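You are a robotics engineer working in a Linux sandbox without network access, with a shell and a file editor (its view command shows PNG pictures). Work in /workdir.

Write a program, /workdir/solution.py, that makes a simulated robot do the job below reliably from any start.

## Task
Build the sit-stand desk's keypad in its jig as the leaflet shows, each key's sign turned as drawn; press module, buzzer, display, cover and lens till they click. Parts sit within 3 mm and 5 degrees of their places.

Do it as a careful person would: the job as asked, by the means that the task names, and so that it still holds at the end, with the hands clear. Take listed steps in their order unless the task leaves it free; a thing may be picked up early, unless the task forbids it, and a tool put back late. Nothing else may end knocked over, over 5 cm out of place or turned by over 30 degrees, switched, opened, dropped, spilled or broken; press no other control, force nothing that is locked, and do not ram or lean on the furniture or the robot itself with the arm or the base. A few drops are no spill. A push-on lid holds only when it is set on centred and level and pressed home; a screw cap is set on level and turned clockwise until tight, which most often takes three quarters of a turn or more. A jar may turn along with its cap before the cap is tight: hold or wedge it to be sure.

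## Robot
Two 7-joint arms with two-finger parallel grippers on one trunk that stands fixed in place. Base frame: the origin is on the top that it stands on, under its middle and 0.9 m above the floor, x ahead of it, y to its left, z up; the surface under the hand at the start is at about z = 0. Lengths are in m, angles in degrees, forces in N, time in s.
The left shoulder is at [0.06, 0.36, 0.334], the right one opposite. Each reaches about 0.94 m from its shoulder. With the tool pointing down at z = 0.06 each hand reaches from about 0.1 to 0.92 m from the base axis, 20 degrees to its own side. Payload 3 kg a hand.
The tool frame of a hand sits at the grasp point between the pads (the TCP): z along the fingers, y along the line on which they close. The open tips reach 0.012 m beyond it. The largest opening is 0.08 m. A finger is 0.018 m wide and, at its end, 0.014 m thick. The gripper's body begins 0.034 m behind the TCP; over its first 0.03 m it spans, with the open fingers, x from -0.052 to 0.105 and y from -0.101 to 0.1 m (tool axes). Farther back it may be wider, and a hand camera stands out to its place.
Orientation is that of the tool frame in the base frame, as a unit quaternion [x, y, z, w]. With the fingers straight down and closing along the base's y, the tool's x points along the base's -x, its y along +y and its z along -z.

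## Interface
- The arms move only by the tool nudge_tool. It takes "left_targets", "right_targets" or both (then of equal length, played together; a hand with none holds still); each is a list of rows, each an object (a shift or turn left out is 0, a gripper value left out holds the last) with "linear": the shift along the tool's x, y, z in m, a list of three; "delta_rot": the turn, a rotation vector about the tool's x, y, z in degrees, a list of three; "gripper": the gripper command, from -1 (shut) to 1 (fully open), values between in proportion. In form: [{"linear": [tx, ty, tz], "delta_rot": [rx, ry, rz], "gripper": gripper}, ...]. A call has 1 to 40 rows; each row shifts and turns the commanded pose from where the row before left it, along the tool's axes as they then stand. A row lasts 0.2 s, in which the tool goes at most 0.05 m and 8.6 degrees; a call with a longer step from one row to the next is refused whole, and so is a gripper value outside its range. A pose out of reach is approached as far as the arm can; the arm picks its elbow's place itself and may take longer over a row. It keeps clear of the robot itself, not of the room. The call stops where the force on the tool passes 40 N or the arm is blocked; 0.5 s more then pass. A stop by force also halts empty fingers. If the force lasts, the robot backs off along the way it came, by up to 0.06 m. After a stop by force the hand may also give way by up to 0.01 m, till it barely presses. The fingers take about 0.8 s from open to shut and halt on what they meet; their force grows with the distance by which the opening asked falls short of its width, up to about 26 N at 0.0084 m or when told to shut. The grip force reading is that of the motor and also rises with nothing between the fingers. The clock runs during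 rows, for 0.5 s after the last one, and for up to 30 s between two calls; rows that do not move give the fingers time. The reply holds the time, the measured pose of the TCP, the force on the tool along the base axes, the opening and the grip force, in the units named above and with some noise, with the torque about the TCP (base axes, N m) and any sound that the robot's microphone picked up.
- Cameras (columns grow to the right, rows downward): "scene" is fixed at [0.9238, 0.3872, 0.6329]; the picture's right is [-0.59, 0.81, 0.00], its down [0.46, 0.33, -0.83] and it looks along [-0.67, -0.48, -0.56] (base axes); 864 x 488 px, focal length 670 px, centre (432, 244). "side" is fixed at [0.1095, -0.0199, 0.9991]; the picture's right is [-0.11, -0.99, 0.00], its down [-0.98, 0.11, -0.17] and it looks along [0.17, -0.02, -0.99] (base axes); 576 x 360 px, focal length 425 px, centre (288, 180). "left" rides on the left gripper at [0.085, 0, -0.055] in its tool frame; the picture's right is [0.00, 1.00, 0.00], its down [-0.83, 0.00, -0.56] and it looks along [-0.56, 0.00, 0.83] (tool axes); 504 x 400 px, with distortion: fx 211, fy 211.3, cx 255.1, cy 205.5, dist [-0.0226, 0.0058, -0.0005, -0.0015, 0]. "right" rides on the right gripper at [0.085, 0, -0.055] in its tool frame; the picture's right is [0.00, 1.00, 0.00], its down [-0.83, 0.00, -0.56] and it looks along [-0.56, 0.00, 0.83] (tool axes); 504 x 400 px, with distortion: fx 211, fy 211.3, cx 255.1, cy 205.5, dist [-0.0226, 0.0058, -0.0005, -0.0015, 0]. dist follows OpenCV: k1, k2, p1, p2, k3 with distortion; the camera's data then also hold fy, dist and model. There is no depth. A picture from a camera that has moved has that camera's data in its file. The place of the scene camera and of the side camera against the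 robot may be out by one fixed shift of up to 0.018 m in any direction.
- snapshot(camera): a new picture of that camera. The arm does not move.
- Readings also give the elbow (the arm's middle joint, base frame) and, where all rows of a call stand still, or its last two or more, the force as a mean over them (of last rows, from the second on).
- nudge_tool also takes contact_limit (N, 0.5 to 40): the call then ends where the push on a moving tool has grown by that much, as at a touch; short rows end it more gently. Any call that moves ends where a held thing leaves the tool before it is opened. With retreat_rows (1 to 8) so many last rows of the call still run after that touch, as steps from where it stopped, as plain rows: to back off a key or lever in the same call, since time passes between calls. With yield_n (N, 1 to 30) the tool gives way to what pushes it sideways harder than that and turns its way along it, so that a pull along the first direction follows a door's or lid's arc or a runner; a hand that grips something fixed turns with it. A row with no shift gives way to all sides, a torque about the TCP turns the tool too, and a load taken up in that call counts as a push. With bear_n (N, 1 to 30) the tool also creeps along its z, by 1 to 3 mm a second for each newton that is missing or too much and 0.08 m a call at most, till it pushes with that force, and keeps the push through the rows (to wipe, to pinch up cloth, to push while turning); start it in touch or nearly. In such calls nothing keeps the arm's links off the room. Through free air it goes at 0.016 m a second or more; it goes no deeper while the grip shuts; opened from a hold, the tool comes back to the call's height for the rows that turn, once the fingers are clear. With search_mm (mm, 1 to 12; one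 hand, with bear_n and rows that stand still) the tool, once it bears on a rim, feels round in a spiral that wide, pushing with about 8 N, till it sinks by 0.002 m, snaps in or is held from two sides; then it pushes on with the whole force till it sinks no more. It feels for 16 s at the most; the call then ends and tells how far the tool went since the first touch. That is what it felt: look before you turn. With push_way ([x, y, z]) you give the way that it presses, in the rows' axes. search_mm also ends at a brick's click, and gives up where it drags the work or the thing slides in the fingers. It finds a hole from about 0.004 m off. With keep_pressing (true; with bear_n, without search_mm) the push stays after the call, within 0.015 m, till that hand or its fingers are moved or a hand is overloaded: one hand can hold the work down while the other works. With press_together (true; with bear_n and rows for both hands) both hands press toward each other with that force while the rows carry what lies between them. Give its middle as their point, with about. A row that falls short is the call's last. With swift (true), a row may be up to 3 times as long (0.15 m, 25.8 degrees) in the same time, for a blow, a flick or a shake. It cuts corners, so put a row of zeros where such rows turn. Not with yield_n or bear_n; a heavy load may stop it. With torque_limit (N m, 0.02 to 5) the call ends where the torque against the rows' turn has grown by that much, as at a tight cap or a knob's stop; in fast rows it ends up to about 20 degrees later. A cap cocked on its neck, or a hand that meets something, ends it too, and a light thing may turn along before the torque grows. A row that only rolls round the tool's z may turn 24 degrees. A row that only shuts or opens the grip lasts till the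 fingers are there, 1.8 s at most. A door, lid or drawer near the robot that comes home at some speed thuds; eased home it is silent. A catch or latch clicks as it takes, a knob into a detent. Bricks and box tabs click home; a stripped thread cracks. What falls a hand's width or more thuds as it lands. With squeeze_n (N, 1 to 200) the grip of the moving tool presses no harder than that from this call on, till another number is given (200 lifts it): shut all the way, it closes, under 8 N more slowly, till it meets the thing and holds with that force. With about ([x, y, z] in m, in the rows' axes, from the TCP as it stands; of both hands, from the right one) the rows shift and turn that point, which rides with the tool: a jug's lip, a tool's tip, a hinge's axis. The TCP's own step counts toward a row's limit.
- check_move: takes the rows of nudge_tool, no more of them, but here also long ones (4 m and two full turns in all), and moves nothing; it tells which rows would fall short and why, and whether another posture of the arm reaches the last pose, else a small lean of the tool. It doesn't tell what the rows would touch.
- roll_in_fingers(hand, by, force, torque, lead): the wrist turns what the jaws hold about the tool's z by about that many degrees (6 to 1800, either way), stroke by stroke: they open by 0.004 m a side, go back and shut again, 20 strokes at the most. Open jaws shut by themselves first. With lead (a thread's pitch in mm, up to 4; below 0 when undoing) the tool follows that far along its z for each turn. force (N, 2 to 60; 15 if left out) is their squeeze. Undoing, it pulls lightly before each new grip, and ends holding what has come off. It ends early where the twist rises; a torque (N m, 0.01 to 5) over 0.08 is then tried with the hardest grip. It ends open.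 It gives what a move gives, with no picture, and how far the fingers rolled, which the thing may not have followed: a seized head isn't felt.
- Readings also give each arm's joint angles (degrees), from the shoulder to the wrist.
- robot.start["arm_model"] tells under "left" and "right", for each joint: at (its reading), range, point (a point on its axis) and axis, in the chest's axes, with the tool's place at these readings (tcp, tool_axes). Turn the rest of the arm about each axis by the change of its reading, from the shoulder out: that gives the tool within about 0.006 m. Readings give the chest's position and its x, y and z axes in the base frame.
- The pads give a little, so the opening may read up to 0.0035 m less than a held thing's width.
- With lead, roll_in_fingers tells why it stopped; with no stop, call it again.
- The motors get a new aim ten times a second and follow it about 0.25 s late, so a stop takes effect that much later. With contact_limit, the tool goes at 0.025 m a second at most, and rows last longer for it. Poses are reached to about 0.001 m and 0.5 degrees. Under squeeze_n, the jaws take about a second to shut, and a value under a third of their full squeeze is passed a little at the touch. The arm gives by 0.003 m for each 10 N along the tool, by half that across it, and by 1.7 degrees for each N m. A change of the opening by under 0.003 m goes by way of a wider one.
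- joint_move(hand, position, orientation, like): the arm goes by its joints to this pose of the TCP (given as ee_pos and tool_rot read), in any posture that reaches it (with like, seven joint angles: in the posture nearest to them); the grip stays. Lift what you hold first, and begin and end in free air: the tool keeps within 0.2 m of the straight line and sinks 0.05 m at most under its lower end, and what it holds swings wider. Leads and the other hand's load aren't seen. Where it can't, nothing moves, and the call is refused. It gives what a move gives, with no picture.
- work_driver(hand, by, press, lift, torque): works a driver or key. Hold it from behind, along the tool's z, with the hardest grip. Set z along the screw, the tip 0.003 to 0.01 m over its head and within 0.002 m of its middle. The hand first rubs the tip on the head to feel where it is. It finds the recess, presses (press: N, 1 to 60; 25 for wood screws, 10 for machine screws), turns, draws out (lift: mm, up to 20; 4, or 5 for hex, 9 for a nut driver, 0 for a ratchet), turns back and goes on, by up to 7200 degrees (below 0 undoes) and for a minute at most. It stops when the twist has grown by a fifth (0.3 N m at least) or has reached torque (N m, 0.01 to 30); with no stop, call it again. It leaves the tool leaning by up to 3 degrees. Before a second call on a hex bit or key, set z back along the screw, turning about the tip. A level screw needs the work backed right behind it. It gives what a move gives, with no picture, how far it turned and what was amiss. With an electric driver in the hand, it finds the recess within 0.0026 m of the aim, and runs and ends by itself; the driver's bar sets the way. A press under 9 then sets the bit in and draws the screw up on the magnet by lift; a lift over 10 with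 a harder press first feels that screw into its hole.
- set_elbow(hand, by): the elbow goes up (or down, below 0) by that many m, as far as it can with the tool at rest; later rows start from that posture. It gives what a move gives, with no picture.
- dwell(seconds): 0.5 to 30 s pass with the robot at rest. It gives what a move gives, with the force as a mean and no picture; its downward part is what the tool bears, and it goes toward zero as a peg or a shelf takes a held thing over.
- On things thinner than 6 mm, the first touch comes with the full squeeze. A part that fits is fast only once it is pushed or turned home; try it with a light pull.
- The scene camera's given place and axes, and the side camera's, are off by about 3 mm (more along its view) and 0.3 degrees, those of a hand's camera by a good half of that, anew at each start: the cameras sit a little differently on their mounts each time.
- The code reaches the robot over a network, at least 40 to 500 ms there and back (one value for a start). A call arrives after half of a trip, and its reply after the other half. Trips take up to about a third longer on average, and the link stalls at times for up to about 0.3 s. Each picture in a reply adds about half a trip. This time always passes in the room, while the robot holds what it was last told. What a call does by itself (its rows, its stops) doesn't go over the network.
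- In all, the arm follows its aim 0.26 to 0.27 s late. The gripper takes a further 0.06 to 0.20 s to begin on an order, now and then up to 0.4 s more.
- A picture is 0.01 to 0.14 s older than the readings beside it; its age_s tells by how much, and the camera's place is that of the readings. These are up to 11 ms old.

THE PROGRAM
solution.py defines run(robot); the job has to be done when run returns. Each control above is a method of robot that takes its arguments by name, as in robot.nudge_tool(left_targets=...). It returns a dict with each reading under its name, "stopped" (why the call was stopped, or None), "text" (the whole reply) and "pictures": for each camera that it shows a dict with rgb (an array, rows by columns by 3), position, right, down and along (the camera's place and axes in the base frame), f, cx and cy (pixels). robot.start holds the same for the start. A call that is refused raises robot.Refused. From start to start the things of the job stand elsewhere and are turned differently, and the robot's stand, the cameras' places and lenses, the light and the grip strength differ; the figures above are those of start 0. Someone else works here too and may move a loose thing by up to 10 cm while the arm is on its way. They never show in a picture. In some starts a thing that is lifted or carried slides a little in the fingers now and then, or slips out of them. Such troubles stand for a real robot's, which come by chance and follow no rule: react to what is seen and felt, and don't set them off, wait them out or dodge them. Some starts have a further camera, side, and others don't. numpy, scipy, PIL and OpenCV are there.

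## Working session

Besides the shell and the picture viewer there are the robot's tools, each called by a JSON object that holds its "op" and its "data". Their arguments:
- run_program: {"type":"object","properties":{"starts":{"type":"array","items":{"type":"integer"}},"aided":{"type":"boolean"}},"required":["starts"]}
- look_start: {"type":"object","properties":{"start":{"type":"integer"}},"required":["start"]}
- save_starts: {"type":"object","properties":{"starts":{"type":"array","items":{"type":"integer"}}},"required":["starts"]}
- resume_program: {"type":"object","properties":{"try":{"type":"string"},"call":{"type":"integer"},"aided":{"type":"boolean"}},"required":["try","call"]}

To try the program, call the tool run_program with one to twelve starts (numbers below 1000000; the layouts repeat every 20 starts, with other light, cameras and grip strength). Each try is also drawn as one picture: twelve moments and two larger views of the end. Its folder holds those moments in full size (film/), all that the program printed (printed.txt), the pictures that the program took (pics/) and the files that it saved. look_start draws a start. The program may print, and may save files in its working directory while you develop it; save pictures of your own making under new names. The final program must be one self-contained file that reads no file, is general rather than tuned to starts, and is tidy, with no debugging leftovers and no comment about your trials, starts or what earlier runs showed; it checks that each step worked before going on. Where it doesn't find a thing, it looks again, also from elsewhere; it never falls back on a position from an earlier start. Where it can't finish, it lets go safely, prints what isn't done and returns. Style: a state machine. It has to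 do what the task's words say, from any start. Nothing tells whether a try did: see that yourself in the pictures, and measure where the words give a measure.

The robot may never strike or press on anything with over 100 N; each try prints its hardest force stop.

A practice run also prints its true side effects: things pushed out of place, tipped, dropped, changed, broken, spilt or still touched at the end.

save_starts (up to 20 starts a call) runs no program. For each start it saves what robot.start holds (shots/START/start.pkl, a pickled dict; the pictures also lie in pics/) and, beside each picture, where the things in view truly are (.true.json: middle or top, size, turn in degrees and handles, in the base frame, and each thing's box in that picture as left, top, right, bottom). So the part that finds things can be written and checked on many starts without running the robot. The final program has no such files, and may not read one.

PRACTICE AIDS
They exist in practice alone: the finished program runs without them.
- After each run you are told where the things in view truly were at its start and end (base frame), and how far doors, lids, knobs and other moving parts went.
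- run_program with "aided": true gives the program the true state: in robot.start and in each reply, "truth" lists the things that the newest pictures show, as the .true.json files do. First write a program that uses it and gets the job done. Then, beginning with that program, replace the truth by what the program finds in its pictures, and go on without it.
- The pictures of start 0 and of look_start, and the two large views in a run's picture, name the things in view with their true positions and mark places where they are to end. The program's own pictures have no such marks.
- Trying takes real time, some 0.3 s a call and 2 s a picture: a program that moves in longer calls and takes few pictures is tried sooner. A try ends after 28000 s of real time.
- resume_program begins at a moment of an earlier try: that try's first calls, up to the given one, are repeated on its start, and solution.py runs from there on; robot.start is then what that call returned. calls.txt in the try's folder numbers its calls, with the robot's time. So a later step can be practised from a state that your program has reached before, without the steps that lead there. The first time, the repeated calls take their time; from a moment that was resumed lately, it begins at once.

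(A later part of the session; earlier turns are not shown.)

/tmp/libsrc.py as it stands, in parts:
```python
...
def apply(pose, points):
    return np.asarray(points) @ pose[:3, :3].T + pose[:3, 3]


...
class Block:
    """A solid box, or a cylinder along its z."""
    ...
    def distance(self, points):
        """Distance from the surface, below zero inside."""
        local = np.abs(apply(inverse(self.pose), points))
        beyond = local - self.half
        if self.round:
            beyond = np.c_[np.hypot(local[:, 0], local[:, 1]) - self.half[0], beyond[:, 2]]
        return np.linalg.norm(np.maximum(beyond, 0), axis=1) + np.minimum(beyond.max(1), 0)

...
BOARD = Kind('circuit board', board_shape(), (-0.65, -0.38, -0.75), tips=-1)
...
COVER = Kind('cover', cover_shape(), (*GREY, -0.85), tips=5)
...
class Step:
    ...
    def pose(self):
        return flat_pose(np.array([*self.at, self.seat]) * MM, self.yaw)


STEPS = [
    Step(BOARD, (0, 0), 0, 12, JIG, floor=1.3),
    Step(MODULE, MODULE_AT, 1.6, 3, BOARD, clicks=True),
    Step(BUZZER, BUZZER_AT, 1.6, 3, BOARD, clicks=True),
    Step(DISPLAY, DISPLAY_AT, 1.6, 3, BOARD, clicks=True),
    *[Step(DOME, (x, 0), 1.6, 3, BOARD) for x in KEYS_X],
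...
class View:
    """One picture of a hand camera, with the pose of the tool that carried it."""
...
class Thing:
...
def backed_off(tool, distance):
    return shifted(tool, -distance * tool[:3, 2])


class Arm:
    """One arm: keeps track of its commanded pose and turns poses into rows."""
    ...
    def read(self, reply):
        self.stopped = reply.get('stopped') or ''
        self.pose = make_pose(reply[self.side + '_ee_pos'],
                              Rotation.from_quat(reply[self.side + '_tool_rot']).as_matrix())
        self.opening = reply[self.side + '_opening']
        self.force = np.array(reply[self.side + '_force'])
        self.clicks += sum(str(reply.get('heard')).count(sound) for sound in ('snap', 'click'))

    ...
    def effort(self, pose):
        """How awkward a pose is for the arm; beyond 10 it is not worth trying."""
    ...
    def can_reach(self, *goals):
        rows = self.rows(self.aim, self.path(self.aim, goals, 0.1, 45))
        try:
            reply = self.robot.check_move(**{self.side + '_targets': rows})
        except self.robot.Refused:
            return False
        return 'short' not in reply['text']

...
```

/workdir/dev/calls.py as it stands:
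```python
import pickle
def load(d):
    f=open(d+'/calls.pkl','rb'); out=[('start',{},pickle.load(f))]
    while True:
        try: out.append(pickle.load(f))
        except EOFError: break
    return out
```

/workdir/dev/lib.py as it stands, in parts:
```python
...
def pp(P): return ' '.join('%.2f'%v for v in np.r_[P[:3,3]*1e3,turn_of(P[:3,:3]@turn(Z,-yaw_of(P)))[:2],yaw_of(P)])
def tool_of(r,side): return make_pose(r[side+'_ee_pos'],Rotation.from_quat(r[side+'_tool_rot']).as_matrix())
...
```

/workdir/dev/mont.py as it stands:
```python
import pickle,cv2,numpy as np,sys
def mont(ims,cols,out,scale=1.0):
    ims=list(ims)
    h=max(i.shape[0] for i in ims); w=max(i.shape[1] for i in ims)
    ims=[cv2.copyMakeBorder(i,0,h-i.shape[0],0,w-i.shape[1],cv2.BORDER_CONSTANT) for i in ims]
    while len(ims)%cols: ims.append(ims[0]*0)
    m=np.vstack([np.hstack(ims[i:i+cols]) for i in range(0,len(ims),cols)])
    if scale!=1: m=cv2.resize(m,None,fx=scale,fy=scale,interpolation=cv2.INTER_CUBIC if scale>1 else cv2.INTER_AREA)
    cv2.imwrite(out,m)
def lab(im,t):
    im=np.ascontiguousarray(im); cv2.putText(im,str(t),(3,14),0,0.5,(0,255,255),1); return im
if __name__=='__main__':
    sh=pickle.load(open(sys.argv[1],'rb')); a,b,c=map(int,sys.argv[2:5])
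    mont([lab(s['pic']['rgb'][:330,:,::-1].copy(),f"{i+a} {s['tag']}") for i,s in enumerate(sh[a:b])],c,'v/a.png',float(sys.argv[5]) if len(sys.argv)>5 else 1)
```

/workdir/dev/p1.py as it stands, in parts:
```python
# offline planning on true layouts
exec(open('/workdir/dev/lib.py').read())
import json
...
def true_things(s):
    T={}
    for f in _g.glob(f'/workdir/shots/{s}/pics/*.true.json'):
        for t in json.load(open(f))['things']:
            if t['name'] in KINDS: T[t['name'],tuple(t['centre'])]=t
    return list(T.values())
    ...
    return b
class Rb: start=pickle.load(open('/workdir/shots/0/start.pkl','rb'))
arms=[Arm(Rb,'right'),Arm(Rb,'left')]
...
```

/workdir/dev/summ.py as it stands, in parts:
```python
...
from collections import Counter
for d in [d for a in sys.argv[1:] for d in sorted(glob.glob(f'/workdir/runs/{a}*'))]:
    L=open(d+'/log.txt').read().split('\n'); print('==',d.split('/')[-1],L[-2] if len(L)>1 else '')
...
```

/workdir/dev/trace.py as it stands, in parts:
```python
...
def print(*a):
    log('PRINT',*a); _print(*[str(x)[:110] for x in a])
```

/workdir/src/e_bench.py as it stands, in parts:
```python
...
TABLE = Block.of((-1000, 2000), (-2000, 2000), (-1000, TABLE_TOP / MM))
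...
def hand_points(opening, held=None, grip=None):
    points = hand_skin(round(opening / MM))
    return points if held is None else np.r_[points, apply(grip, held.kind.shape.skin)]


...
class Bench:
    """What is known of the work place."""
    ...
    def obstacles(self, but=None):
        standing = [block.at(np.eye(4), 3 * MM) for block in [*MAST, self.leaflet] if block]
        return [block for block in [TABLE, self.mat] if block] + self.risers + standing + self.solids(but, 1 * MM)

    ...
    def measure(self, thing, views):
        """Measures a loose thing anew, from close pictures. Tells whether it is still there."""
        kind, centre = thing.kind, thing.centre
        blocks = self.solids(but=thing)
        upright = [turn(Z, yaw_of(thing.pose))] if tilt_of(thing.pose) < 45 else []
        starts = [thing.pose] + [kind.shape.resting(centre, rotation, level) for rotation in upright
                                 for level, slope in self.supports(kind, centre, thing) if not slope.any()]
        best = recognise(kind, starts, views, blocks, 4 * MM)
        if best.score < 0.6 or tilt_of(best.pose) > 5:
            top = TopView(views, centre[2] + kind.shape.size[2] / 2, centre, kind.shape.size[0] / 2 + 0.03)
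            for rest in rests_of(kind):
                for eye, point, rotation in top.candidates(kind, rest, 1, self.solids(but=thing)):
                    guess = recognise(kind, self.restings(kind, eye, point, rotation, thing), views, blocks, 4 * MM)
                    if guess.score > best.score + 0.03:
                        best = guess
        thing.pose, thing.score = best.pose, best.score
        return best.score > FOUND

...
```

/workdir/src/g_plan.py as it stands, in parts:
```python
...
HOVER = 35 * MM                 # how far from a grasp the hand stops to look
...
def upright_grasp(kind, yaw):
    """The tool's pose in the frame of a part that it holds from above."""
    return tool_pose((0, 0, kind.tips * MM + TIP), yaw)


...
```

{"op": "run_program", "data": {"starts": [21,20,39,23], "aided": true}}

```text
start 21: the program ran to its end; ended at 338 s after 386 calls; force stops 0; side effects: none; picture: runs/017_start21/film.png
truly, at the start (base frame, m): circuit board middle [0.43, 0.185, 0.019], turned -90.0 degrees; key dome middle [0.239, 0.281, 0.013], turned 90.0 degrees; key dome middle [0.389, 0.057, 0.013], turned -119.0 degrees; key dome middle [0.374, 0.006, 0.013], turned -109.0 degrees; key dome middle [0.337, 0.246, 0.013], turned 18.0 degrees; key frame middle [0.245, 0.359, 0.013], turned -174.0 degrees; arrow keycap middle [0.353, -0.052, 0.016], turned -42.0 degrees; arrow keycap middle [0.265, -0.31, 0.008], turned -172.0 degrees; sit keycap middle [0.428, 0.052, 0.016], turned -103.0 degrees; stand keycap middle [0.371, -0.112, 0.016], turned 26.0 degrees; radio module middle [0.339, 0.107, 0.013], turned 54.0 degrees; buzzer middle [0.325, 0.045, 0.013], turned 61.0 degrees; height display middle [0.29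, -0.084, 0.013], turned -5.0 degrees; keypad cover middle [0.43, -0.085, 0.015], turned -90.0 degrees; display lens middle [0.34, -0.212, 0.019], turned -90.0 degrees; spray bottle trigger middle [0.73, 0.375, 0.225], turned to -0.0 degrees (shut 0.0, open 20.0)
truly, at the end (base frame, m): circuit board middle [0.43, 0.185, 0.019], turned -90.0 degrees; key dome middle [0.239, 0.281, 0.013], turned 90.0 degrees; key dome middle [0.278, -0.16, 0.013], turned -59.0 degrees; key dome middle [0.374, 0.006, 0.013], turned -109.0 degrees; key dome middle [0.337, 0.246, 0.013], turned 18.0 degrees; key frame middle [0.245, 0.359, 0.013], turned -174.0 degrees; arrow keycap middle [0.353, -0.052, 0.016], turned -42.0 degrees; arrow keycap middle [0.265, -0.31, 0.008], turned -172.0 degrees; sit keycap middle [0.337, 0.181, 0.016], turned -45.0 degrees; stand keycap middle [0.371, -0.112, 0.016], turned 26.0 degrees; radio module middle [0.339, 0.107, 0.013], turned 54.0 degrees; buzzer middle [0.325, 0.045, 0.013], turned 61.0 degrees; height display middle [0.29, -0.084, 0.013], turned -5.0 degrees; keypad cover middle [0.43, -0.085, 0.015], turned -90.0 degrees; display lens middle [0.34, -0.212, 0.019], turned -90.0 degrees; sponge middle [0.43, 0.51, 0.016]
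truly, parts that move: spray bottle trigger turns from 0 (shut) to 20 (open) degrees: -0 at the start, -0 to -0 on the way, -0 at the end
circuit board: there is no way to take it
circuit board: there is no way to take it
circuit board: there is no way to take it
circuit board: there is no way to take it
circuit board: no free way for the hand
The circuit board is not to be found.
Not done: circuit board, radio module, buzzer, display, key dome, key dome, key dome, key dome, key frame, arr

start 20: the program ran to its end; ended at 1084 s after 843 calls; force stops 0; side effects: none; picture: runs/017_start20/film.png
truly, at the start (base frame, m): circuit board middle [0.43, 0.085, 0.019], turned -90.0 degrees; key dome middle [0.428, -0.05, 0.013], turned -112.0 degrees; key dome middle [0.367, 0.257, 0.013], turned 53.0 degrees; key dome middle [0.262, 0.181, 0.013], turned 91.0 degrees; key dome middle [0.305, 0.059, 0.013], turned -161.0 degrees; key frame middle [0.214, 0.258, 0.013], turned -15.0 degrees; arrow keycap middle [0.327, -0.077, 0.016], turned -171.0 degrees; arrow keycap middle [0.2, -0.346, 0.016], turned -29.0 degrees; sit keycap middle [0.341, -0.143, 0.016], turned 82.0 degrees; stand keycap middle [0.358, -0.005, 0.016], turned 141.0 degrees; radio module middle [0.336, 0.106, 0.013], turned -151.0 degrees; buzzer middle [0.368, 0.151, 0.013], turned -95.0 degrees; height display middle [0.284, 0.107, 0.013], turned -11.0 degrees; keypad cover middle [0.453, -0.18, 0.015], turned 87.0 degrees; display lens middle [0.34, -0.312, 0.019], turned -90.0 degrees; spray bottle trigger middle [0.689, 0.221, 0.225], turned to -0.0 degrees (shut 0.0, open 20.0)
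truly, at the end (base frame, m): circuit board middle [0.249, -0.05, 0.017], turned -90.0 degrees; key dome middle [0.25, -0.061, 0.021], turned -113.0 degrees; key dome middle [0.25, -0.13, 0.021], turned -34.0 degrees; key dome middle [0.25, -0.096, 0.021], turned 91.0 degrees; key dome middle [0.249, -0.027, 0.021], turned 88.0 degrees; key frame middle [0.25, -0.078, 0.021], turned -90.0 degrees; arrow keycap middle [0.25, -0.027, 0.03], turned -90.0 degrees; arrow keycap middle [0.25, -0.061, 0.03], turned 90.0 degrees; sit keycap middle [0.25, -0.095, 0.03], turned -90.0 degrees; stand keycap middle [0.25, -0.13, 0.03], turned -90.0 degrees; radio module middle [0.235, 0.039, 0.021], turned -90.0 degrees; height display middle [0.259, 0.019, 0.021], turned 90.0 degrees; keypad cover middle [0.453, -0.18, 0.015], turned 87.0 degrees; display lens middle [0.34, -0.312, 0.019], turned -90.0 degrees; sponge middle [0.43, 0.41, 0.016]; blue microfibre cloth middle [0.609, -0.55, 0.009]
truly, parts that move: spray bottle trigger turns from 0 (shut) to 20 (open) degrees: -0 at the start, -0 to -0 on the way, -0 at the end
cover: there is no way to take it
cover: there is no way to take it
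cover: there is no way to take it
cover: there is no way to take it
cover: no free way for the hand
The cover is not to be found.
Not done: cover, lens

start 39: the program ran to its end; ended at 919 s after 989 calls; force stops 0; side effects: none; picture: runs/017_start39/film.png
truly, at the start (base frame, m): circuit board middle [0.43, 0.185, 0.019], turned -90.0 degrees; key dome middle [0.485, 0.178, 0.005], turned 150.0 degrees; key dome middle [0.337, 0.37, 0.005], turned 180.0 degrees; key dome middle [0.315, -0.045, 0.013], turned 170.0 degrees; key dome middle [0.294, 0.183, 0.013], turned 8.0 degrees; key frame middle [0.34, 0.085, 0.013], turned -90.0 degrees; arrow keycap middle [0.228, -0.242, 0.016], turned -56.0 degrees; arrow keycap middle [0.337, -0.084, 0.016], turned -79.0 degrees; sit keycap middle [0.202, -0.12, 0.016], turned -5.0 degrees; stand keycap middle [0.284, -0.1, 0.016], turned 119.0 degrees; radio module middle [0.291, 0.255, 0.013], turned 126.0 degrees; buzzer middle [0.371, 0.286, 0.013], turned 23.0 degrees; height display middle [0.365, 0.226, 0.013], turned 167.0 degrees; keypad cover middle [0.43, -0.085, 0.015], turned -90.0 degrees; display lens middle [0.34, -0.212, 0.019], turned -90.0 degrees; spray bottle trigger middle [0.69, 0.33, 0.225], turned to -0.0 degrees (shut 0.0, open 20.0)
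truly, at the end (base frame, m): circuit board middle [0.251, 0.049, 0.017], turned -90.0 degrees; key dome middle [0.25, 0.003, 0.021], turned 56.0 degrees; key dome middle [0.251, -0.031, 0.021], turned 180.0 degrees; key dome middle [0.251, 0.071, 0.021], turned -85.0 degrees; key dome middle [0.251, 0.036, 0.021], turned 9.0 degrees; key frame middle [0.251, 0.02, 0.021], turned -90.0 degrees; arrow keycap middle [0.251, 0.037, 0.03], turned 90.0 degrees; arrow keycap middle [0.251, 0.071, 0.03], turned -90.0 degrees; sit keycap middle [0.251, 0.003, 0.03], turned -90.0 degrees; stand keycap middle [0.251, -0.031, 0.03], turned -90.0 degrees; radio module middle [0.237, 0.138, 0.021], turned 90.0 degrees; buzzer middle [0.237, 0.106, 0.021], turned -66.0 degrees; height display middle [0.261, 0.117, 0.021], turned 90.0 degrees; keypad cover middle [0.251, 0.049, 0.023], turned -90.0 degrees; display lens middle [0.355, 0.061, 0.011], turned 0.0 degrees; sponge middle [0.43, 0.51, 0.016]
truly, parts that move: spray bottle trigger turns from 0 (shut) to 20 (open) degrees: -0 at the start, -0 to -0 on the way, -0 at the end
arrow key: the hand did not arrive
lens: the fingers did not close on it
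Not done: lens

start 23: the program ran to its end; ended at 182 s after 243 calls; force stops 0; side effects: none; picture: runs/017_start23/film.png
truly, at the start (base frame, m): circuit board middle [0.43, 0.185, 0.019], turned -90.0 degrees; key dome middle [0.316, 0.346, 0.013], turned 17.0 degrees; key dome middle [0.198, 0.29, 0.013], turned 20.0 degrees; key dome middle [0.358, 0.322, 0.013], turned -6.0 degrees; key dome middle [0.216, 0.203, 0.013], turned -14.0 degrees; key frame middle [0.331, 0.059, 0.013], turned -84.0 degrees; arrow keycap middle [0.359, -0.063, 0.016], turned 19.0 degrees; arrow keycap middle [0.243, -0.186, 0.016], turned -34.0 degrees; sit keycap middle [0.357, -0.156, 0.016], turned 152.0 degrees; stand keycap middle [0.38, -0.301, 0.008], turned 65.0 degrees; radio module middle [0.39, 0.328, 0.013], turned 58.0 degrees; buzzer middle [0.271, 0.321, 0.013], turned -55.0 degrees; height display middle [0.281, 0.191, 0.013], turned 37.0 degrees; keypad cover middle [0.43, -0.085, 0.015], turned -90.0 degrees; display lens middle [0.34, -0.212, 0.019], turned -90.0 degrees; spray bottle trigger middle [0.699, 0.339, 0.225], turned to -0.0 degrees (shut 0.0, open 20.0)
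truly, at the end (base frame, m): circuit board middle [0.43, 0.185, 0.019], turned -90.0 degrees; key dome middle [0.316, 0.346, 0.013], turned 17.0 degrees; key dome middle [0.198, 0.29, 0.013], turned 20.0 degrees; key dome middle [0.358, 0.322, 0.013], turned -6.0 degrees; key dome middle [0.216, 0.203, 0.013], turned -14.0 degrees; key frame middle [0.331, 0.059, 0.013], turned -84.0 degrees; arrow keycap middle [0.359, -0.063, 0.016], turned 19.0 degrees; arrow keycap middle [0.243, -0.186, 0.016], turned -34.0 degrees; sit keycap middle [0.357, -0.156, 0.016], turned 152.0 degrees; stand keycap middle [0.38, -0.301, 0.008], turned 65.0 degrees; radio module middle [0.39, 0.328, 0.013], turned 58.0 degrees; buzzer middle [0.271, 0.321, 0.013], turned -55.0 degrees; height display middle [0.281, 0.191, 0.013], turned 37.0 degrees; keypad cover middle [0.43, -0.085, 0.015], turned -90.0 degrees; display lens middle [0.34, -0.212, 0.019], turned -90.0 degrees; sponge middle [0.43, 0.51, 0.016]
truly, parts that move: spray bottle trigger turns from 0 (shut) to 20 (open) degrees: -0 at the start, -0 to -0 on the way, -0 at the end
Preparing: the hand did not arrive
Not done: circuit board, radio module, buzzer, display, key dome, key dome, key dome, key dome, key frame, arr
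```

```bash
cd /workdir; python3 dev/summ.py 017; cut -c1-230 runs/017_start23/log.txt | head -60
```

```text
== 017_start20 real s 1031 cpu s 76 calls 843
  survey 163, board/r 66, module/r 47, buzzer/r 44, display/r 45, dome/r 44, dome/r 42, dome/r 43, dome/l 51, frame/r 63, arrow/r 50 w1, arrow/r 86 w1 [L269 INSPE2 LAY_D1], sit/l 55, stand/l 50 w1, cover/l 230 c14 [L358 RECOV5 SEARC5 L369:there is no way to take it; L375:there is no way to take it; L382:there is no way to take it; L389:there is no way to take it; L399:no free way for the hand]
== 017_start21 real s 374 cpu s 63 calls 386
  survey 114, board/r 222 c14 [L22 INSPE2 LAY_D2 RECOV5 SEARC5 L52:there is no way to take it; L58:there is no way to take it; L65:there is no way to take it; L72:there is no way to take it; L82:no free way for the hand]
== 017_start23 real s 205 cpu s 17 calls 243
  survey 176 c9 [L1 SURVE3 RECOV1 L15:the hand did not arrive; L19:circuit board, radio module, buzzer, display, ke]
== 017_start39 real s 950 cpu s 55 calls 989
  survey 113, board/r 54, module/r 32, buzzer/l 41, display/l 31, dome/l 30, dome/l 27, dome/l 31, dome/l 34, frame/l 36 w1, arrow/l 32 w1, arrow/l 65 w1 [L274 INSPE2 CARRY2 RECOV1 LAY_D1 L290:the hand did not arrive], sit/l 30, stand/l 34, cover/l 37, lens/l 283 [L398 INSPE14 RECOV1 LAY_D12 L410:the fingers did not close on it; L595:lens]
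CLEAR_VIEW #0 t=0 cpu=0 right 
FIND_LEAFLET #2 t=9.1 cpu=0 left 
SURVEY #10 t=15.9 cpu=1 right 
   [47 check] right hand would fall short: row 2, 3, 4, 5, 6, 7 (row 2: joint 2, 4 at its end (1 is at the shoulder); short by 0.009 m and 2.0 d
SURVEY #85 t=63.9 cpu=9 left 
   [122 check] left hand would fall short: row 2, 3, 4, 5, 6 (row 2: the arm would meet the robot's body; short by 0.082 m and 22.0 degrees; anot
SURVEY #160 t=119.9 cpu=17 right 
   [193 check] right hand would fall short: row 2 (row 2: joint 2, 4 at its end (1 is at the shoulder); short by 0.012 m and 0.0 degrees; no clea
   [194 check] right hand would fall short: row 6 (row 6: joint 2, 4 at its end (1 is at the shoulder); short by 0.012 m and 0.0 degrees; no clea
   [199 check] right hand would fall short: row 2, 3, 4, 5, 6 (row 2: the arm would meet the robot's body; short by 0.071 m and 21.0 degrees; ano
   [235 check] left hand would fall short: row 3, 4 (row 3: joint 2, 4 at its end (1 is at the shoulder); short by 0.004 m and 0.0 degrees; no cl
   [236 check] left hand would fall short: row 5, 6 (row 5: the arm would meet the robot's body; short by 0.015 m and 0.0 degrees; no clear postu
   [237 check] left hand would fall short: row 5, 6 (row 5: the arm would meet the robot's body; short by 0.015 m and 0.0 degrees; no clear postu
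   [239 nudge] left hand out of reach, approached as far as the arm can: row 11 (row 11: the arm would meet the robot's body; short by 0.016 m and 0.0 degrees)
PRINT Preparing: the hand did not arrive
RECOVER #239 t=175.6 cpu=17 left 
LEAVE #240 t=176.4 cpu=17 left 
   [241 check] left hand would fall short: row 2, 3, 4, 5, 6 (row 2: the arm would meet the robot's body; short by 0.072 m and 20.0 degrees; anot
PRINT Not done: circuit board, radio module, buzzer, display, key dome, key dome, key dome, key dome, key frame, arrow key, arrow key, sit key, stand key, cover, lens
real s 205 cpu s 17 calls 243
```

```bash
cd /workdir; cut -c1-190 runs/017_start21/log.txt | head -64
```

```text
CLEAR_VIEW #0 t=0 cpu=0 right 
FIND_LEAFLET #2 t=8.1 cpu=0 left 
SURVEY #10 t=14.8 cpu=1 right 
   [47 check] right hand would fall short: row 2, 3, 4, 5, 6, 7 (row 2: joint 2, 4 at its end (1 is at the shoulder); short by 0.009 m and 2.0 d
   jig 249.95 50.07 15.65 0.05 -0.04 -89.94 [2.6375, -1.2052, -0.2207, 0.1554, -0.0548, -0.1501, -0.0773]
   jig 249.94 50.43 15.90 0.02 -0.00 -89.71 [1.1429, -1.1097, -3.3159, 0.0557, 0.0763, -0.392, 0.0968]
   found key frame 244.79 359.11 9.00 -0.24 -0.09 6.44 0.91
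   found circuit board 429.83 184.89 17.01 0.00 0.00 -89.87 0.90
   found cover 429.56 -84.66 9.18 0.02 1.35 -89.85 0.63
   found key dome 388.93 56.98 8.99 0.00 0.00 -0.00 0.78
   found sit key 427.84 52.01 9.09 -0.00 0.00 -103.04 0.73
   found key dome 336.83 246.12 9.03 -0.00 0.00 0.00 0.72
   found key dome 374.03 5.89 8.97 -0.00 0.00 -0.00 0.71
   found key dome 238.74 281.11 9.14 0.00 0.00 -0.00 0.69
   found stand key 370.93 -111.88 9.08 0.00 0.00 25.82 0.65
   found lens 340.71 -211.37 16.81 -0.00 -0.00 90.16 0.62
   found buzzer 324.81 44.83 9.15 0.00 0.00 0.00 0.78
   found radio module 338.92 106.90 8.83 -0.00 0.00 53.92 0.74
   found arrow key 353.08 -52.11 9.09 0.00 0.00 -41.81 0.68
   found display 290.11 -83.89 9.10 0.00 0.00 174.87 0.66
   found arrow key 264.67 -309.17 0.84 0.00 -0.00 -171.25 0.61
NEXT_STEP #127 t=113.8 cpu=32 right 
CHOOSE_GRASP #127 t=113.8 cpu=32 right circuit board
   plan right key dome shift cost 0.3 open 30 grasp 388.93 56.98 22.59 0.00 0.00 30.00
INSPECT #128 t=113.8 cpu=34 right circuit board
   measure key dome 389.05 57.21 9.08 0.00 -0.00 -0.01 0.78 moved 0.3 2
CHOOSE_GRASP #136 t=146.0 cpu=35 right circuit board
   plan right key dome shift cost -1.4 open 30 grasp 389.05 57.21 22.68 0.00 0.00 29.99
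PICK #137 t=146.0 cpu=37 right circuit board
   feel True  {'limit': 4, 'step': 0.004} 389.90 58.20 34.30 -0.06 0.22 30.02 [0.3, 0.6, 0.1]
   settle [0.6, 0.4, 0.1] 0.2
   feel True  {'limit': 4} 388.30 57.00 22.30 -0.06 0.22 30.02 [0.5, 0.0, -0.1]
   closed 14.9
   feel True  {'limit': 8, 'step': 0.004} 389.10 57.20 34.00 -0.05 -0.25 30.02 [0.3, 0.5, 0.1]
LAY_DOWN #144 t=156.8 cpu=37 right circuit board
   feel False   278.10 -160.20 22.30 0.40 -0.08 90.08 [-1.0, -0.4, 1.4]
CHOOSE_GRASP #150 t=164.4 cpu=37 right circuit board
   plan right sit key shift cost 0.3 open 36 grasp 427.84 52.01 27.44 0.00 0.00 76.96
INSPECT #151 t=164.4 cpu=38 right circuit board
   measure sit key 428.01 52.32 9.21 -0.00 0.00 -103.46 0.62 moved 0.4 2
CHOOSE_GRASP #159 t=172.5 cpu=39 right circuit board
   plan right sit key shift cost -1.3 open 36 grasp 428.01 52.32 27.56 0.00 0.00 76.54
PICK #160 t=172.5 cpu=41 right circuit board
   feel True  {'limit': 4, 'step': 0.004} 425.20 52.40 36.00 0.02 0.16 76.51 [0.1, 0.3, -0.4]
   settle [-0.3, 0.7, 0.8] 0.2
   feel True  {'limit': 4} 428.30 53.50 26.70 0.02 0.16 76.51 [0.1, -0.6, -0.8]
   closed 20.8
   feel True  {'limit': 8, 'step': 0.004} 428.40 54.30 40.10 0.02 0.16 76.51 [0.5, -0.6, 0.2]
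LAY_DOWN #167 t=183.6 cpu=41 right circuit board
   feel False   336.90 181.70 26.20 0.19 0.17 135.08 [0.1, -0.8, 0.7]
CHOOSE_GRASP #173 t=191.4 cpu=41 right circuit board
PRINT circuit board: there is no way to take it
RECOVER #173 t=191.4 cpu=42 right circuit board
CHOOSE_GRASP #174 t=193.7 cpu=42 right circuit board
SEARCH #174 t=193.7 cpu=42 right circuit board
   found circuit board 429.80 185.21 17.15 0.32 0.37 -89.70 0.86
CHOOSE_GRASP #183 t=199.4 cpu=44 right circuit board
PRINT circuit board: there is no way to take it
RECOVER #183 t=199.4 cpu=45 right circuit board
CHOOSE_GRASP #184 t=203.7 cpu=45 right circuit board
SEARCH #184 t=203.7 cpu=45 right circuit board
   [221 check] right hand would fall short: row 2, 3, 4, 5, 6, 7 (row 2: joint 2, 4 at its end (1 is at the shoulder); short by 0.009 m and 2.0 d
   found circuit board 429.66 184.92 16.69 0.20 0.76 -89.92 0.88
CHOOSE_GRASP #259 t=249.2 cpu=53 left circuit board
```

```bash
cd /workdir; cat > dev/st.py <<'E'
# bench from a run's states.pkl
exec(open('/workdir/dev/lib.py').read())
from calls import load
ALL={s.kind.name:s.kind for s in STEPS}
def states(d):
    f=open(d+'/states.pkl','rb'); out=[]
    while True:
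        try: out.append(pickle.load(f))
        except EOFError: return out
def rundir(a): return _g.glob('/workdir/runs/'+a.replace(':','_start'))[0]
class Rb: start=pickle.load(open('/workdir/shots/0/start.pkl','rb'))
def bench_at(d,n):
    s=[s for s in states(d) if s[0]<=n][-1]; b=Bench()
    b.loose=[Thing(ALL[k],p,sc) for k,p,sc in s[2]]
    b.built={STEPS[i]:Thing(STEPS[i].kind,p) for i,p in s[3].items()}; b.jig=s[4]
    b.mat,b.leaflet,*b.risers=[Block(**v) for v in s[5]]
    arms=[Arm(Rb,'right'),Arm(Rb,'left')]
    for a,(e,o,w) in zip(arms,s[6]): a.pose=a.aim=a.rest; a.mount.error=e; a.mount.offsets=[o]*99; a.mount.white=w
    return b,arms
def view_at(c,i,arms):
    n,kw,r=c[i]; side=kw['camera']; j=max(k for k in range(i) if side+'_ee_pos' in c[k][2] and c[k][0]!='check_move')
    return View(r['pictures'][side],tool_of(c[j][2],side),c[j][2][side+'_opening'],arms[side=='left'].mount)
def why(b,pts,but=None):
    names={id(TABLE):'table',id(b.mat):'mat'}
    for i,bl in enumerate(b.obstacles(but)):
        d=bl.distance(pts)
        if d.min()<0.0004: print('    hits',names.get(id(bl),i),np.round(bl.pose[:3,3]*1e3),np.round(bl.half*1e3),'by %.1f'%(d.min()*1e3),'at',np.round(pts[d.argmin()]*1e3))
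E
cat > /tmp/a.py <<'E'
exec(open('/workdir/dev/st.py').read())
for run,n,kind in(('017:21',127,BOARD),('017:20',9999,COVER),('017:39',120,BOARD)):
    d=rundir(run)
    if n==9999: n=[s[0] for s in states(d) if len(s[3])==13][0]
    b,arms=bench_at(d,n if run!='017:39' else states(d)[0][0]); th=[t for t in b.loose if t.kind is kind][0]
    L=b.leaflet; print(run,pp(th.pose),'leaflet',pp(L.pose),L.half, 'foot',apply(L.pose,[-L.half[0],0,-L.half[2]]))
    for yaw in(0,180):
        g=th.pose@upright_grasp(kind,yaw); print('  ',yaw,[round(a.effort(g),1) for a in arms])
        for t in(g,backed_off(g,HOVER)): why(b,apply(t,hand_points(0.064)),th)
E
python3 /tmp/a.py; sed -n '274,296p;398,440p' runs/017_start39/log.txt | cut -c1-220
```

```text
017:21 429.83 184.89 17.01 0.00 0.00 -89.87 leaflet 636.48 10.60 114.07 -2.28 29.68 4.40 [0.05       0.21831274 0.16      ] foot [5.14006580e-01 1.18444242e-03 1.38777878e-17]
   0 [np.float64(2.2), np.float64(0.0)]
    hits 9 [636.  11. 114.] [ 53. 221. 163.] by -5.7 at [535. 212.  59.]
   180 [np.float64(0.5), np.float64(1.3)]
    hits 9 [636.  11. 114.] [ 53. 221. 163.] by -5.7 at [535. 212.  59.]
017:20 453.28 -179.86 9.04 0.09 0.18 87.12 leaflet 647.20 -62.26 113.63 1.96 29.91 -3.75 [0.05       0.22245393 0.16      ] foot [ 0.52422033 -0.05420255  0.        ]
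   0 [np.float64(0.0), np.float64(2.4)]
    hits 9 [647. -62. 114.] [ 53. 225. 163.] by -11.9 at [ 557. -212.   57.]
   180 [np.float64(1.4), np.float64(0.6)]
    hits 9 [647. -62. 114.] [ 53. 225. 163.] by -11.9 at [ 557. -212.   57.]
017:39 429.72 184.51 17.12 -0.00 0.00 -89.86 leaflet 636.64 34.26 112.82 0.84 30.33 -1.58 [0.05       0.21113483 0.16      ] foot [0.51270912 0.03768345 0.        ]
   0 [np.float64(2.2), np.float64(0.0)]
   180 [np.float64(0.5), np.float64(1.3)]
NEXT_STEP #494 t=460.2 cpu=43 left arrow key
CHOOSE_GRASP #494 t=460.2 cpu=43 left arrow key
   plan left arrow key direct cost 1.2 open 36 grasp 228.45 -242.01 29.22 0.00 0.00 124.02
INSPECT #496 t=460.2 cpu=43 left arrow key
   measure arrow key 227.82 -242.08 9.21 -0.00 0.00 -56.68 0.61 moved 0.6 2
CHOOSE_GRASP #504 t=470.4 cpu=44 left arrow key
   [506 check] left hand would fall short: row 2 (row 2: the arm would meet the robot's body; short by 0.017 m and 0.0 degrees; another posture o
   plan left arrow key direct cost -0.7 open 36 grasp 227.82 -242.08 29.21 -0.00 0.00 123.32
PICK #507 t=470.4 cpu=44 left arrow key
   feel True  {'limit': 4, 'step': 0.004} 227.90 -242.10 38.30 0.05 0.10 123.54 [0.6, -0.1, 0.4]
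   settle [-0.2, 0.1, -0.2] 0.2
   feel True  {'limit': 4} 228.00 -242.00 29.30 0.10 -0.05 123.13 [-0.1, -0.5, -0.9]
   closed 21.2
   feel True  {'limit': 8, 'step': 0.004} 227.70 -242.60 42.20 -0.01 -0.26 123.18 [-0.4, 0.3, -1.3]
CARRY #514 t=482.1 cpu=44 left arrow key
   [516 nudge] left hand out of reach, approached as far as the arm can: row 1 (row 1: the arm would meet the robot's body; short by 0.02 m and 0.0 degrees)
PRINT arrow key: the hand did not arrive
RECOVER #516 t=483.0 cpu=44 left arrow key
LAY_DOWN #517 t=484.2 cpu=44 left arrow key
   feel False   355.60 60.30 29.20 0.00 0.00 -90.16 [-0.1, -0.5, 0.4]
CHOOSE_GRASP #523 t=493.9 cpu=44 left arrow key
   plan left arrow key direct cost -1.4 open 36 grasp 355.60 60.19 29.01 0.05 -0.00 -90.16
INSPECT #525 t=493.9 cpu=44 left arrow key
NEXT_STEP #673 t=626.5 cpu=47 left cover
CHOOSE_GRASP #673 t=626.5 cpu=47 left lens
   plan left lens shift cost 0.6 open 41 grasp 340.44 -212.01 27.86 0.00 -0.00 -89.90
INSPECT #674 t=626.5 cpu=47 left lens
   measure lens 339.97 -212.60 15.97 -0.48 1.53 89.61 0.74 moved 1.3 2
CHOOSE_GRASP #682 t=633.3 cpu=47 left lens
   plan left lens shift cost -1.0 open 41 grasp 340.26 -212.56 26.81 0.01 1.52 -90.40
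PICK #683 t=633.3 cpu=47 left lens
   feel True  {'limit': 4, 'step': 0.004} 339.90 -212.90 34.20 0.01 1.46 -90.65 [1.0, -0.2, 0.7]
   settle [0.3, 0.2, -0.4] 0.5
   feel True  {'limit': 4} 340.20 -212.80 27.10 -0.16 1.95 -90.16 [-0.4, 0.2, 0.9]
   closed 33.9
PRINT lens: the fingers did not close on it
RECOVER #690 t=642.7 cpu=47 left lens
CHOOSE_GRASP #691 t=644.0 cpu=47 left lens
   plan left lens shift cost 0.7 open 64 grasp 340.10 -212.51 26.81 -0.49 0.00 179.62
INSPECT #692 t=644.0 cpu=48 left lens
   measure lens 339.58 -212.10 15.79 -0.28 -0.53 90.26 0.77 moved 0.7 2
CHOOSE_GRASP #700 t=652.2 cpu=48 left lens
   plan left lens shift cost -1.0 open 64 grasp 339.53 -212.05 26.64 -0.28 -0.00 -179.74
PICK #701 t=652.2 cpu=48 left lens
   feel True  {'limit': 4, 'step': 0.004} 338.90 -212.00 34.40 -0.34 0.46 179.89 [0.2, -0.1, -0.8]
   settle [0.3, 0.2, 0.1] 0.2
   feel True  {'limit': 4} 339.70 -212.90 25.60 -0.23 -0.12 -179.66 [0.2, 0.0, 0.1]
   closed 49.1
   feel True  {'limit': 8, 'step': 0.004} 339.70 -212.80 38.50 -0.23 -0.12 -179.66 [-0.2, 0.3, 0.5]
LAY_DOWN #708 t=661.2 cpu=48 left lens
   feel False   355.50 59.40 20.70 -0.16 0.16 -90.16 [0.0, 0.4, 0.5]
CHOOSE_GRASP #714 t=669.3 cpu=48 left lens
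   plan left lens shift cost -1.5 open 64 grasp 355.50 59.11 21.74 0.00 0.16 -90.16
INSPECT #715 t=669.3 cpu=48 left lens
   measure lens 355.34 59.15 8.02 0.89 0.78 179.87 0.88 moved 2.9 2
CHOOSE_GRASP #722 t=673.5 cpu=48 left lens
   plan left lens shift cost -1.5 open 64 grasp 355.54 59.07 22.87 0.00 0.79 -90.13
PICK #723 t=673.5 cpu=49 left lens
   feel True  {'limit': 4, 'step': 0.004} 355.60 60.20 30.30 -0.08 0.73 -90.32 [-0.3, -1.3, -0.4]
   settle [-0.0, -0.7, 0.4] 0.3
   feel True  {'limit': 4} 355.70 58.90 23.20 0.16 0.81 -89.84 [-0.3, 0.7, 0.1]
   closed 49.0
   feel True  {'limit': 8, 'step': 0.004} 355.70 58.50 35.20 0.32 0.81 -89.84 [0.5, -0.6, -0.1]
LAY_DOWN #731 t=683.8 cpu=49 left lens
   [735 nudge] stopped in row 2 (left hand): the held thing left the tool; the commanded pose is now the measured one
   feel False   354.10 61.40 36.10 -0.08 -0.08 -89.92 [0.0, -0.7, 0.3]
```

```bash
cd /workdir; cat > /tmp/a.py <<'E'
__name__='x'
exec(open('/workdir/dev/p1.py').read())
for s in range(20):
    T=true_things(s); bd=[t for t in T if t['name']=='circuit board'][0]['centre']; jx,jy=bd[0]-.18,bd[1]-.135
    print(s,'; '.join('%s %.3f %.3f z%.3f y%.0f t%s'%(t['name'].split()[-1],t['centre'][0]-jx,t['centre'][1]-jy,t['centre'][2],t['yaw'],t['tilt']) for t in T if t['name']=='keypad cover' or t['name']!='circuit board' and t['centre'][0]-jx>(0.2 if t['name']!='key frame' else 0.15)))
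    if s==0: print([ (t['size'],t['foot_top_z']) for t in T if t['name'] in('display lens','keypad cover')])
for d in _g.glob('runs/01[47]*'):
    f=open(d+'/states.pkl','rb')
    try: s=pickle.load(f)
    except EOFError: continue
    L=Block(**s[5][1]); print(d,np.round(apply(L.pose,[-L.half[0],0,-L.half[2]])[:2]-s[4][:2,3],4),pp(L.pose),L.half[1])
E
python3 /tmp/a.py; grep -h -i "stop" runs/00[347]*/printed.txt runs/00[347]*/log.txt 2>/dev/null | grep -i force | cut -c1-200 | head; grep -n -i "leaflet" dev/e[2-5].py | head
```

```text
0 cover 0.203 -0.130 z0.015 y87 t0
[([0.21, 0.058, 0.014], [0.008, 0.022]), ([0.05, 0.027, 0.006], [0.016, 0.022])]
1 cover 0.180 -0.135 z0.015 y-90 t0
2 dome 0.250 0.212 z0.005 y-81 t180; keycap 0.233 -0.008 z0.014 y-77 t22; cover 0.176 -0.237 z0.015 y-82 t0
3 cover 0.180 -0.135 z0.015 y-90 t0
4 dome 0.235 0.005 z0.005 y66 t0; buzzer 0.244 0.077 z0.005 y-168 t180; cover 0.193 -0.146 z0.015 y89 t0
5 dome 0.237 0.183 z0.005 y-4 t0; module 0.238 0.151 z0.005 y59 t0; cover 0.190 -0.198 z0.015 y-100 t0
6 buzzer 0.234 0.159 z0.005 y85 t0; cover 0.180 -0.135 z0.015 y-90 t0
7 cover 0.180 -0.135 z0.015 y-90 t0
8 dome 0.207 0.263 z0.013 y-174 t0; cover 0.172 -0.097 z0.015 y93 t0
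9 buzzer 0.252 0.217 z0.005 y118 t180; cover 0.180 -0.135 z0.015 y-90 t0
10 dome 0.234 -0.023 z0.005 y59 t0; cover 0.188 -0.269 z0.015 y-75 t0
11 cover 0.180 -0.135 z0.015 y-90 t0
12 buzzer 0.233 0.037 z0.005 y-76 t0; cover 0.198 -0.205 z0.015 y-91 t0
13 cover 0.180 -0.135 z0.015 y-90 t0
14 cover 0.180 -0.135 z0.015 y-90 t0
15 buzzer 0.235 0.011 z0.005 y-45 t0; cover 0.180 -0.135 z0.015 y-90 t0
16 dome 0.238 0.029 z0.008 y-86 t90; cover 0.180 -0.135 z0.015 y-90 t0
17 module 0.235 0.025 z0.005 y-85 t0; cover 0.180 -0.135 z0.015 y-90 t0
18 dome 0.233 0.145 z0.005 y-166 t0; cover 0.192 -0.106 z0.015 y80 t0
19 dome 0.235 0.129 z0.005 y150 t0; cover 0.180 -0.135 z0.015 y-90 t0
runs/017_start39 [ 0.2626 -0.0121] 636.64 34.26 112.82 0.84 30.33 -1.58 0.21113483063362123
runs/017_start21 [ 0.2641 -0.0491] 636.48 10.60 114.07 -2.28 29.68 4.40 0.21831273510110527
runs/017_start20 [ 0.2741 -0.0041] 647.20 -62.26 113.63 1.96 29.91 -3.75 0.22245392511504292
runs/014_start20 [ 0.2746 -0.0059] 647.61 -63.84 113.89 1.94 29.78 -3.73 0.2243908217501942
right to [ 0.51  -0.24   0.045] err mm [ 37.9 293.5   1.9] [ 0.11  1.15 15.17] stopped in row 12 (right hand): the force on the tool passed its limit at 40 N (the readings are from after the stop); th
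right to [-0.3119 -0.1729 -0.1463] err mm [478.8 231.5 158.9] [  0.42   0.42 -59.51] stopped in row 24 (right hand): the force on the tool changed by as much as was asked; the commanded pose now lies 
stopped in row 24 (right hand): the force on the tool changed by as much as was asked; the commanded pose now lies on the row's line, as far along as the tool got
right to [ 0.1052  0.2583 -0.1143] err mm [ 441.9 -443.4  179.5] [ -0.34   0.34 -65.76] stopped in row 10 (right hand): the force on the tool passed its limit at 40 N (the readings are from after the 
right to [ 0.1991 -0.0695  0.0118] err mm [-0.6 -1.1  8.7] [-0.11 -0.02  0.  ] stopped in row 18 (right hand): the force on the tool changed by as much as was asked; the commanded pose now lies on the
stopped in row 18 (right hand): the force on the tool changed by as much as was asked; the commanded pose now lies on the row's line, as far along as the tool got
   [37 nudge_tool t=59.7] stopped in row 8 (right hand): the force on the tool changed by as much as was asked; the commanded pose now lies on the row's line, as far along as the tool got
   [71 nudge_tool t=100.7] heard: snap | stopped in row 4 (right hand): the force on the tool changed by as much as was asked; the commanded pose now lies on the row's line, as far along as the tool g
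   [102 nudge_tool t=137.9] heard: snap | stopped in row 5 (right hand): the force on the tool changed by as much as was asked; the commanded pose now lies on the row's line, as far along as the tool 
   [134 nudge_tool t=179.2] heard: snap | stopped in row 4 (right hand): the force on the tool changed by as much as was asked; the commanded pose now lies on the row's line, as far along as the tool 
```

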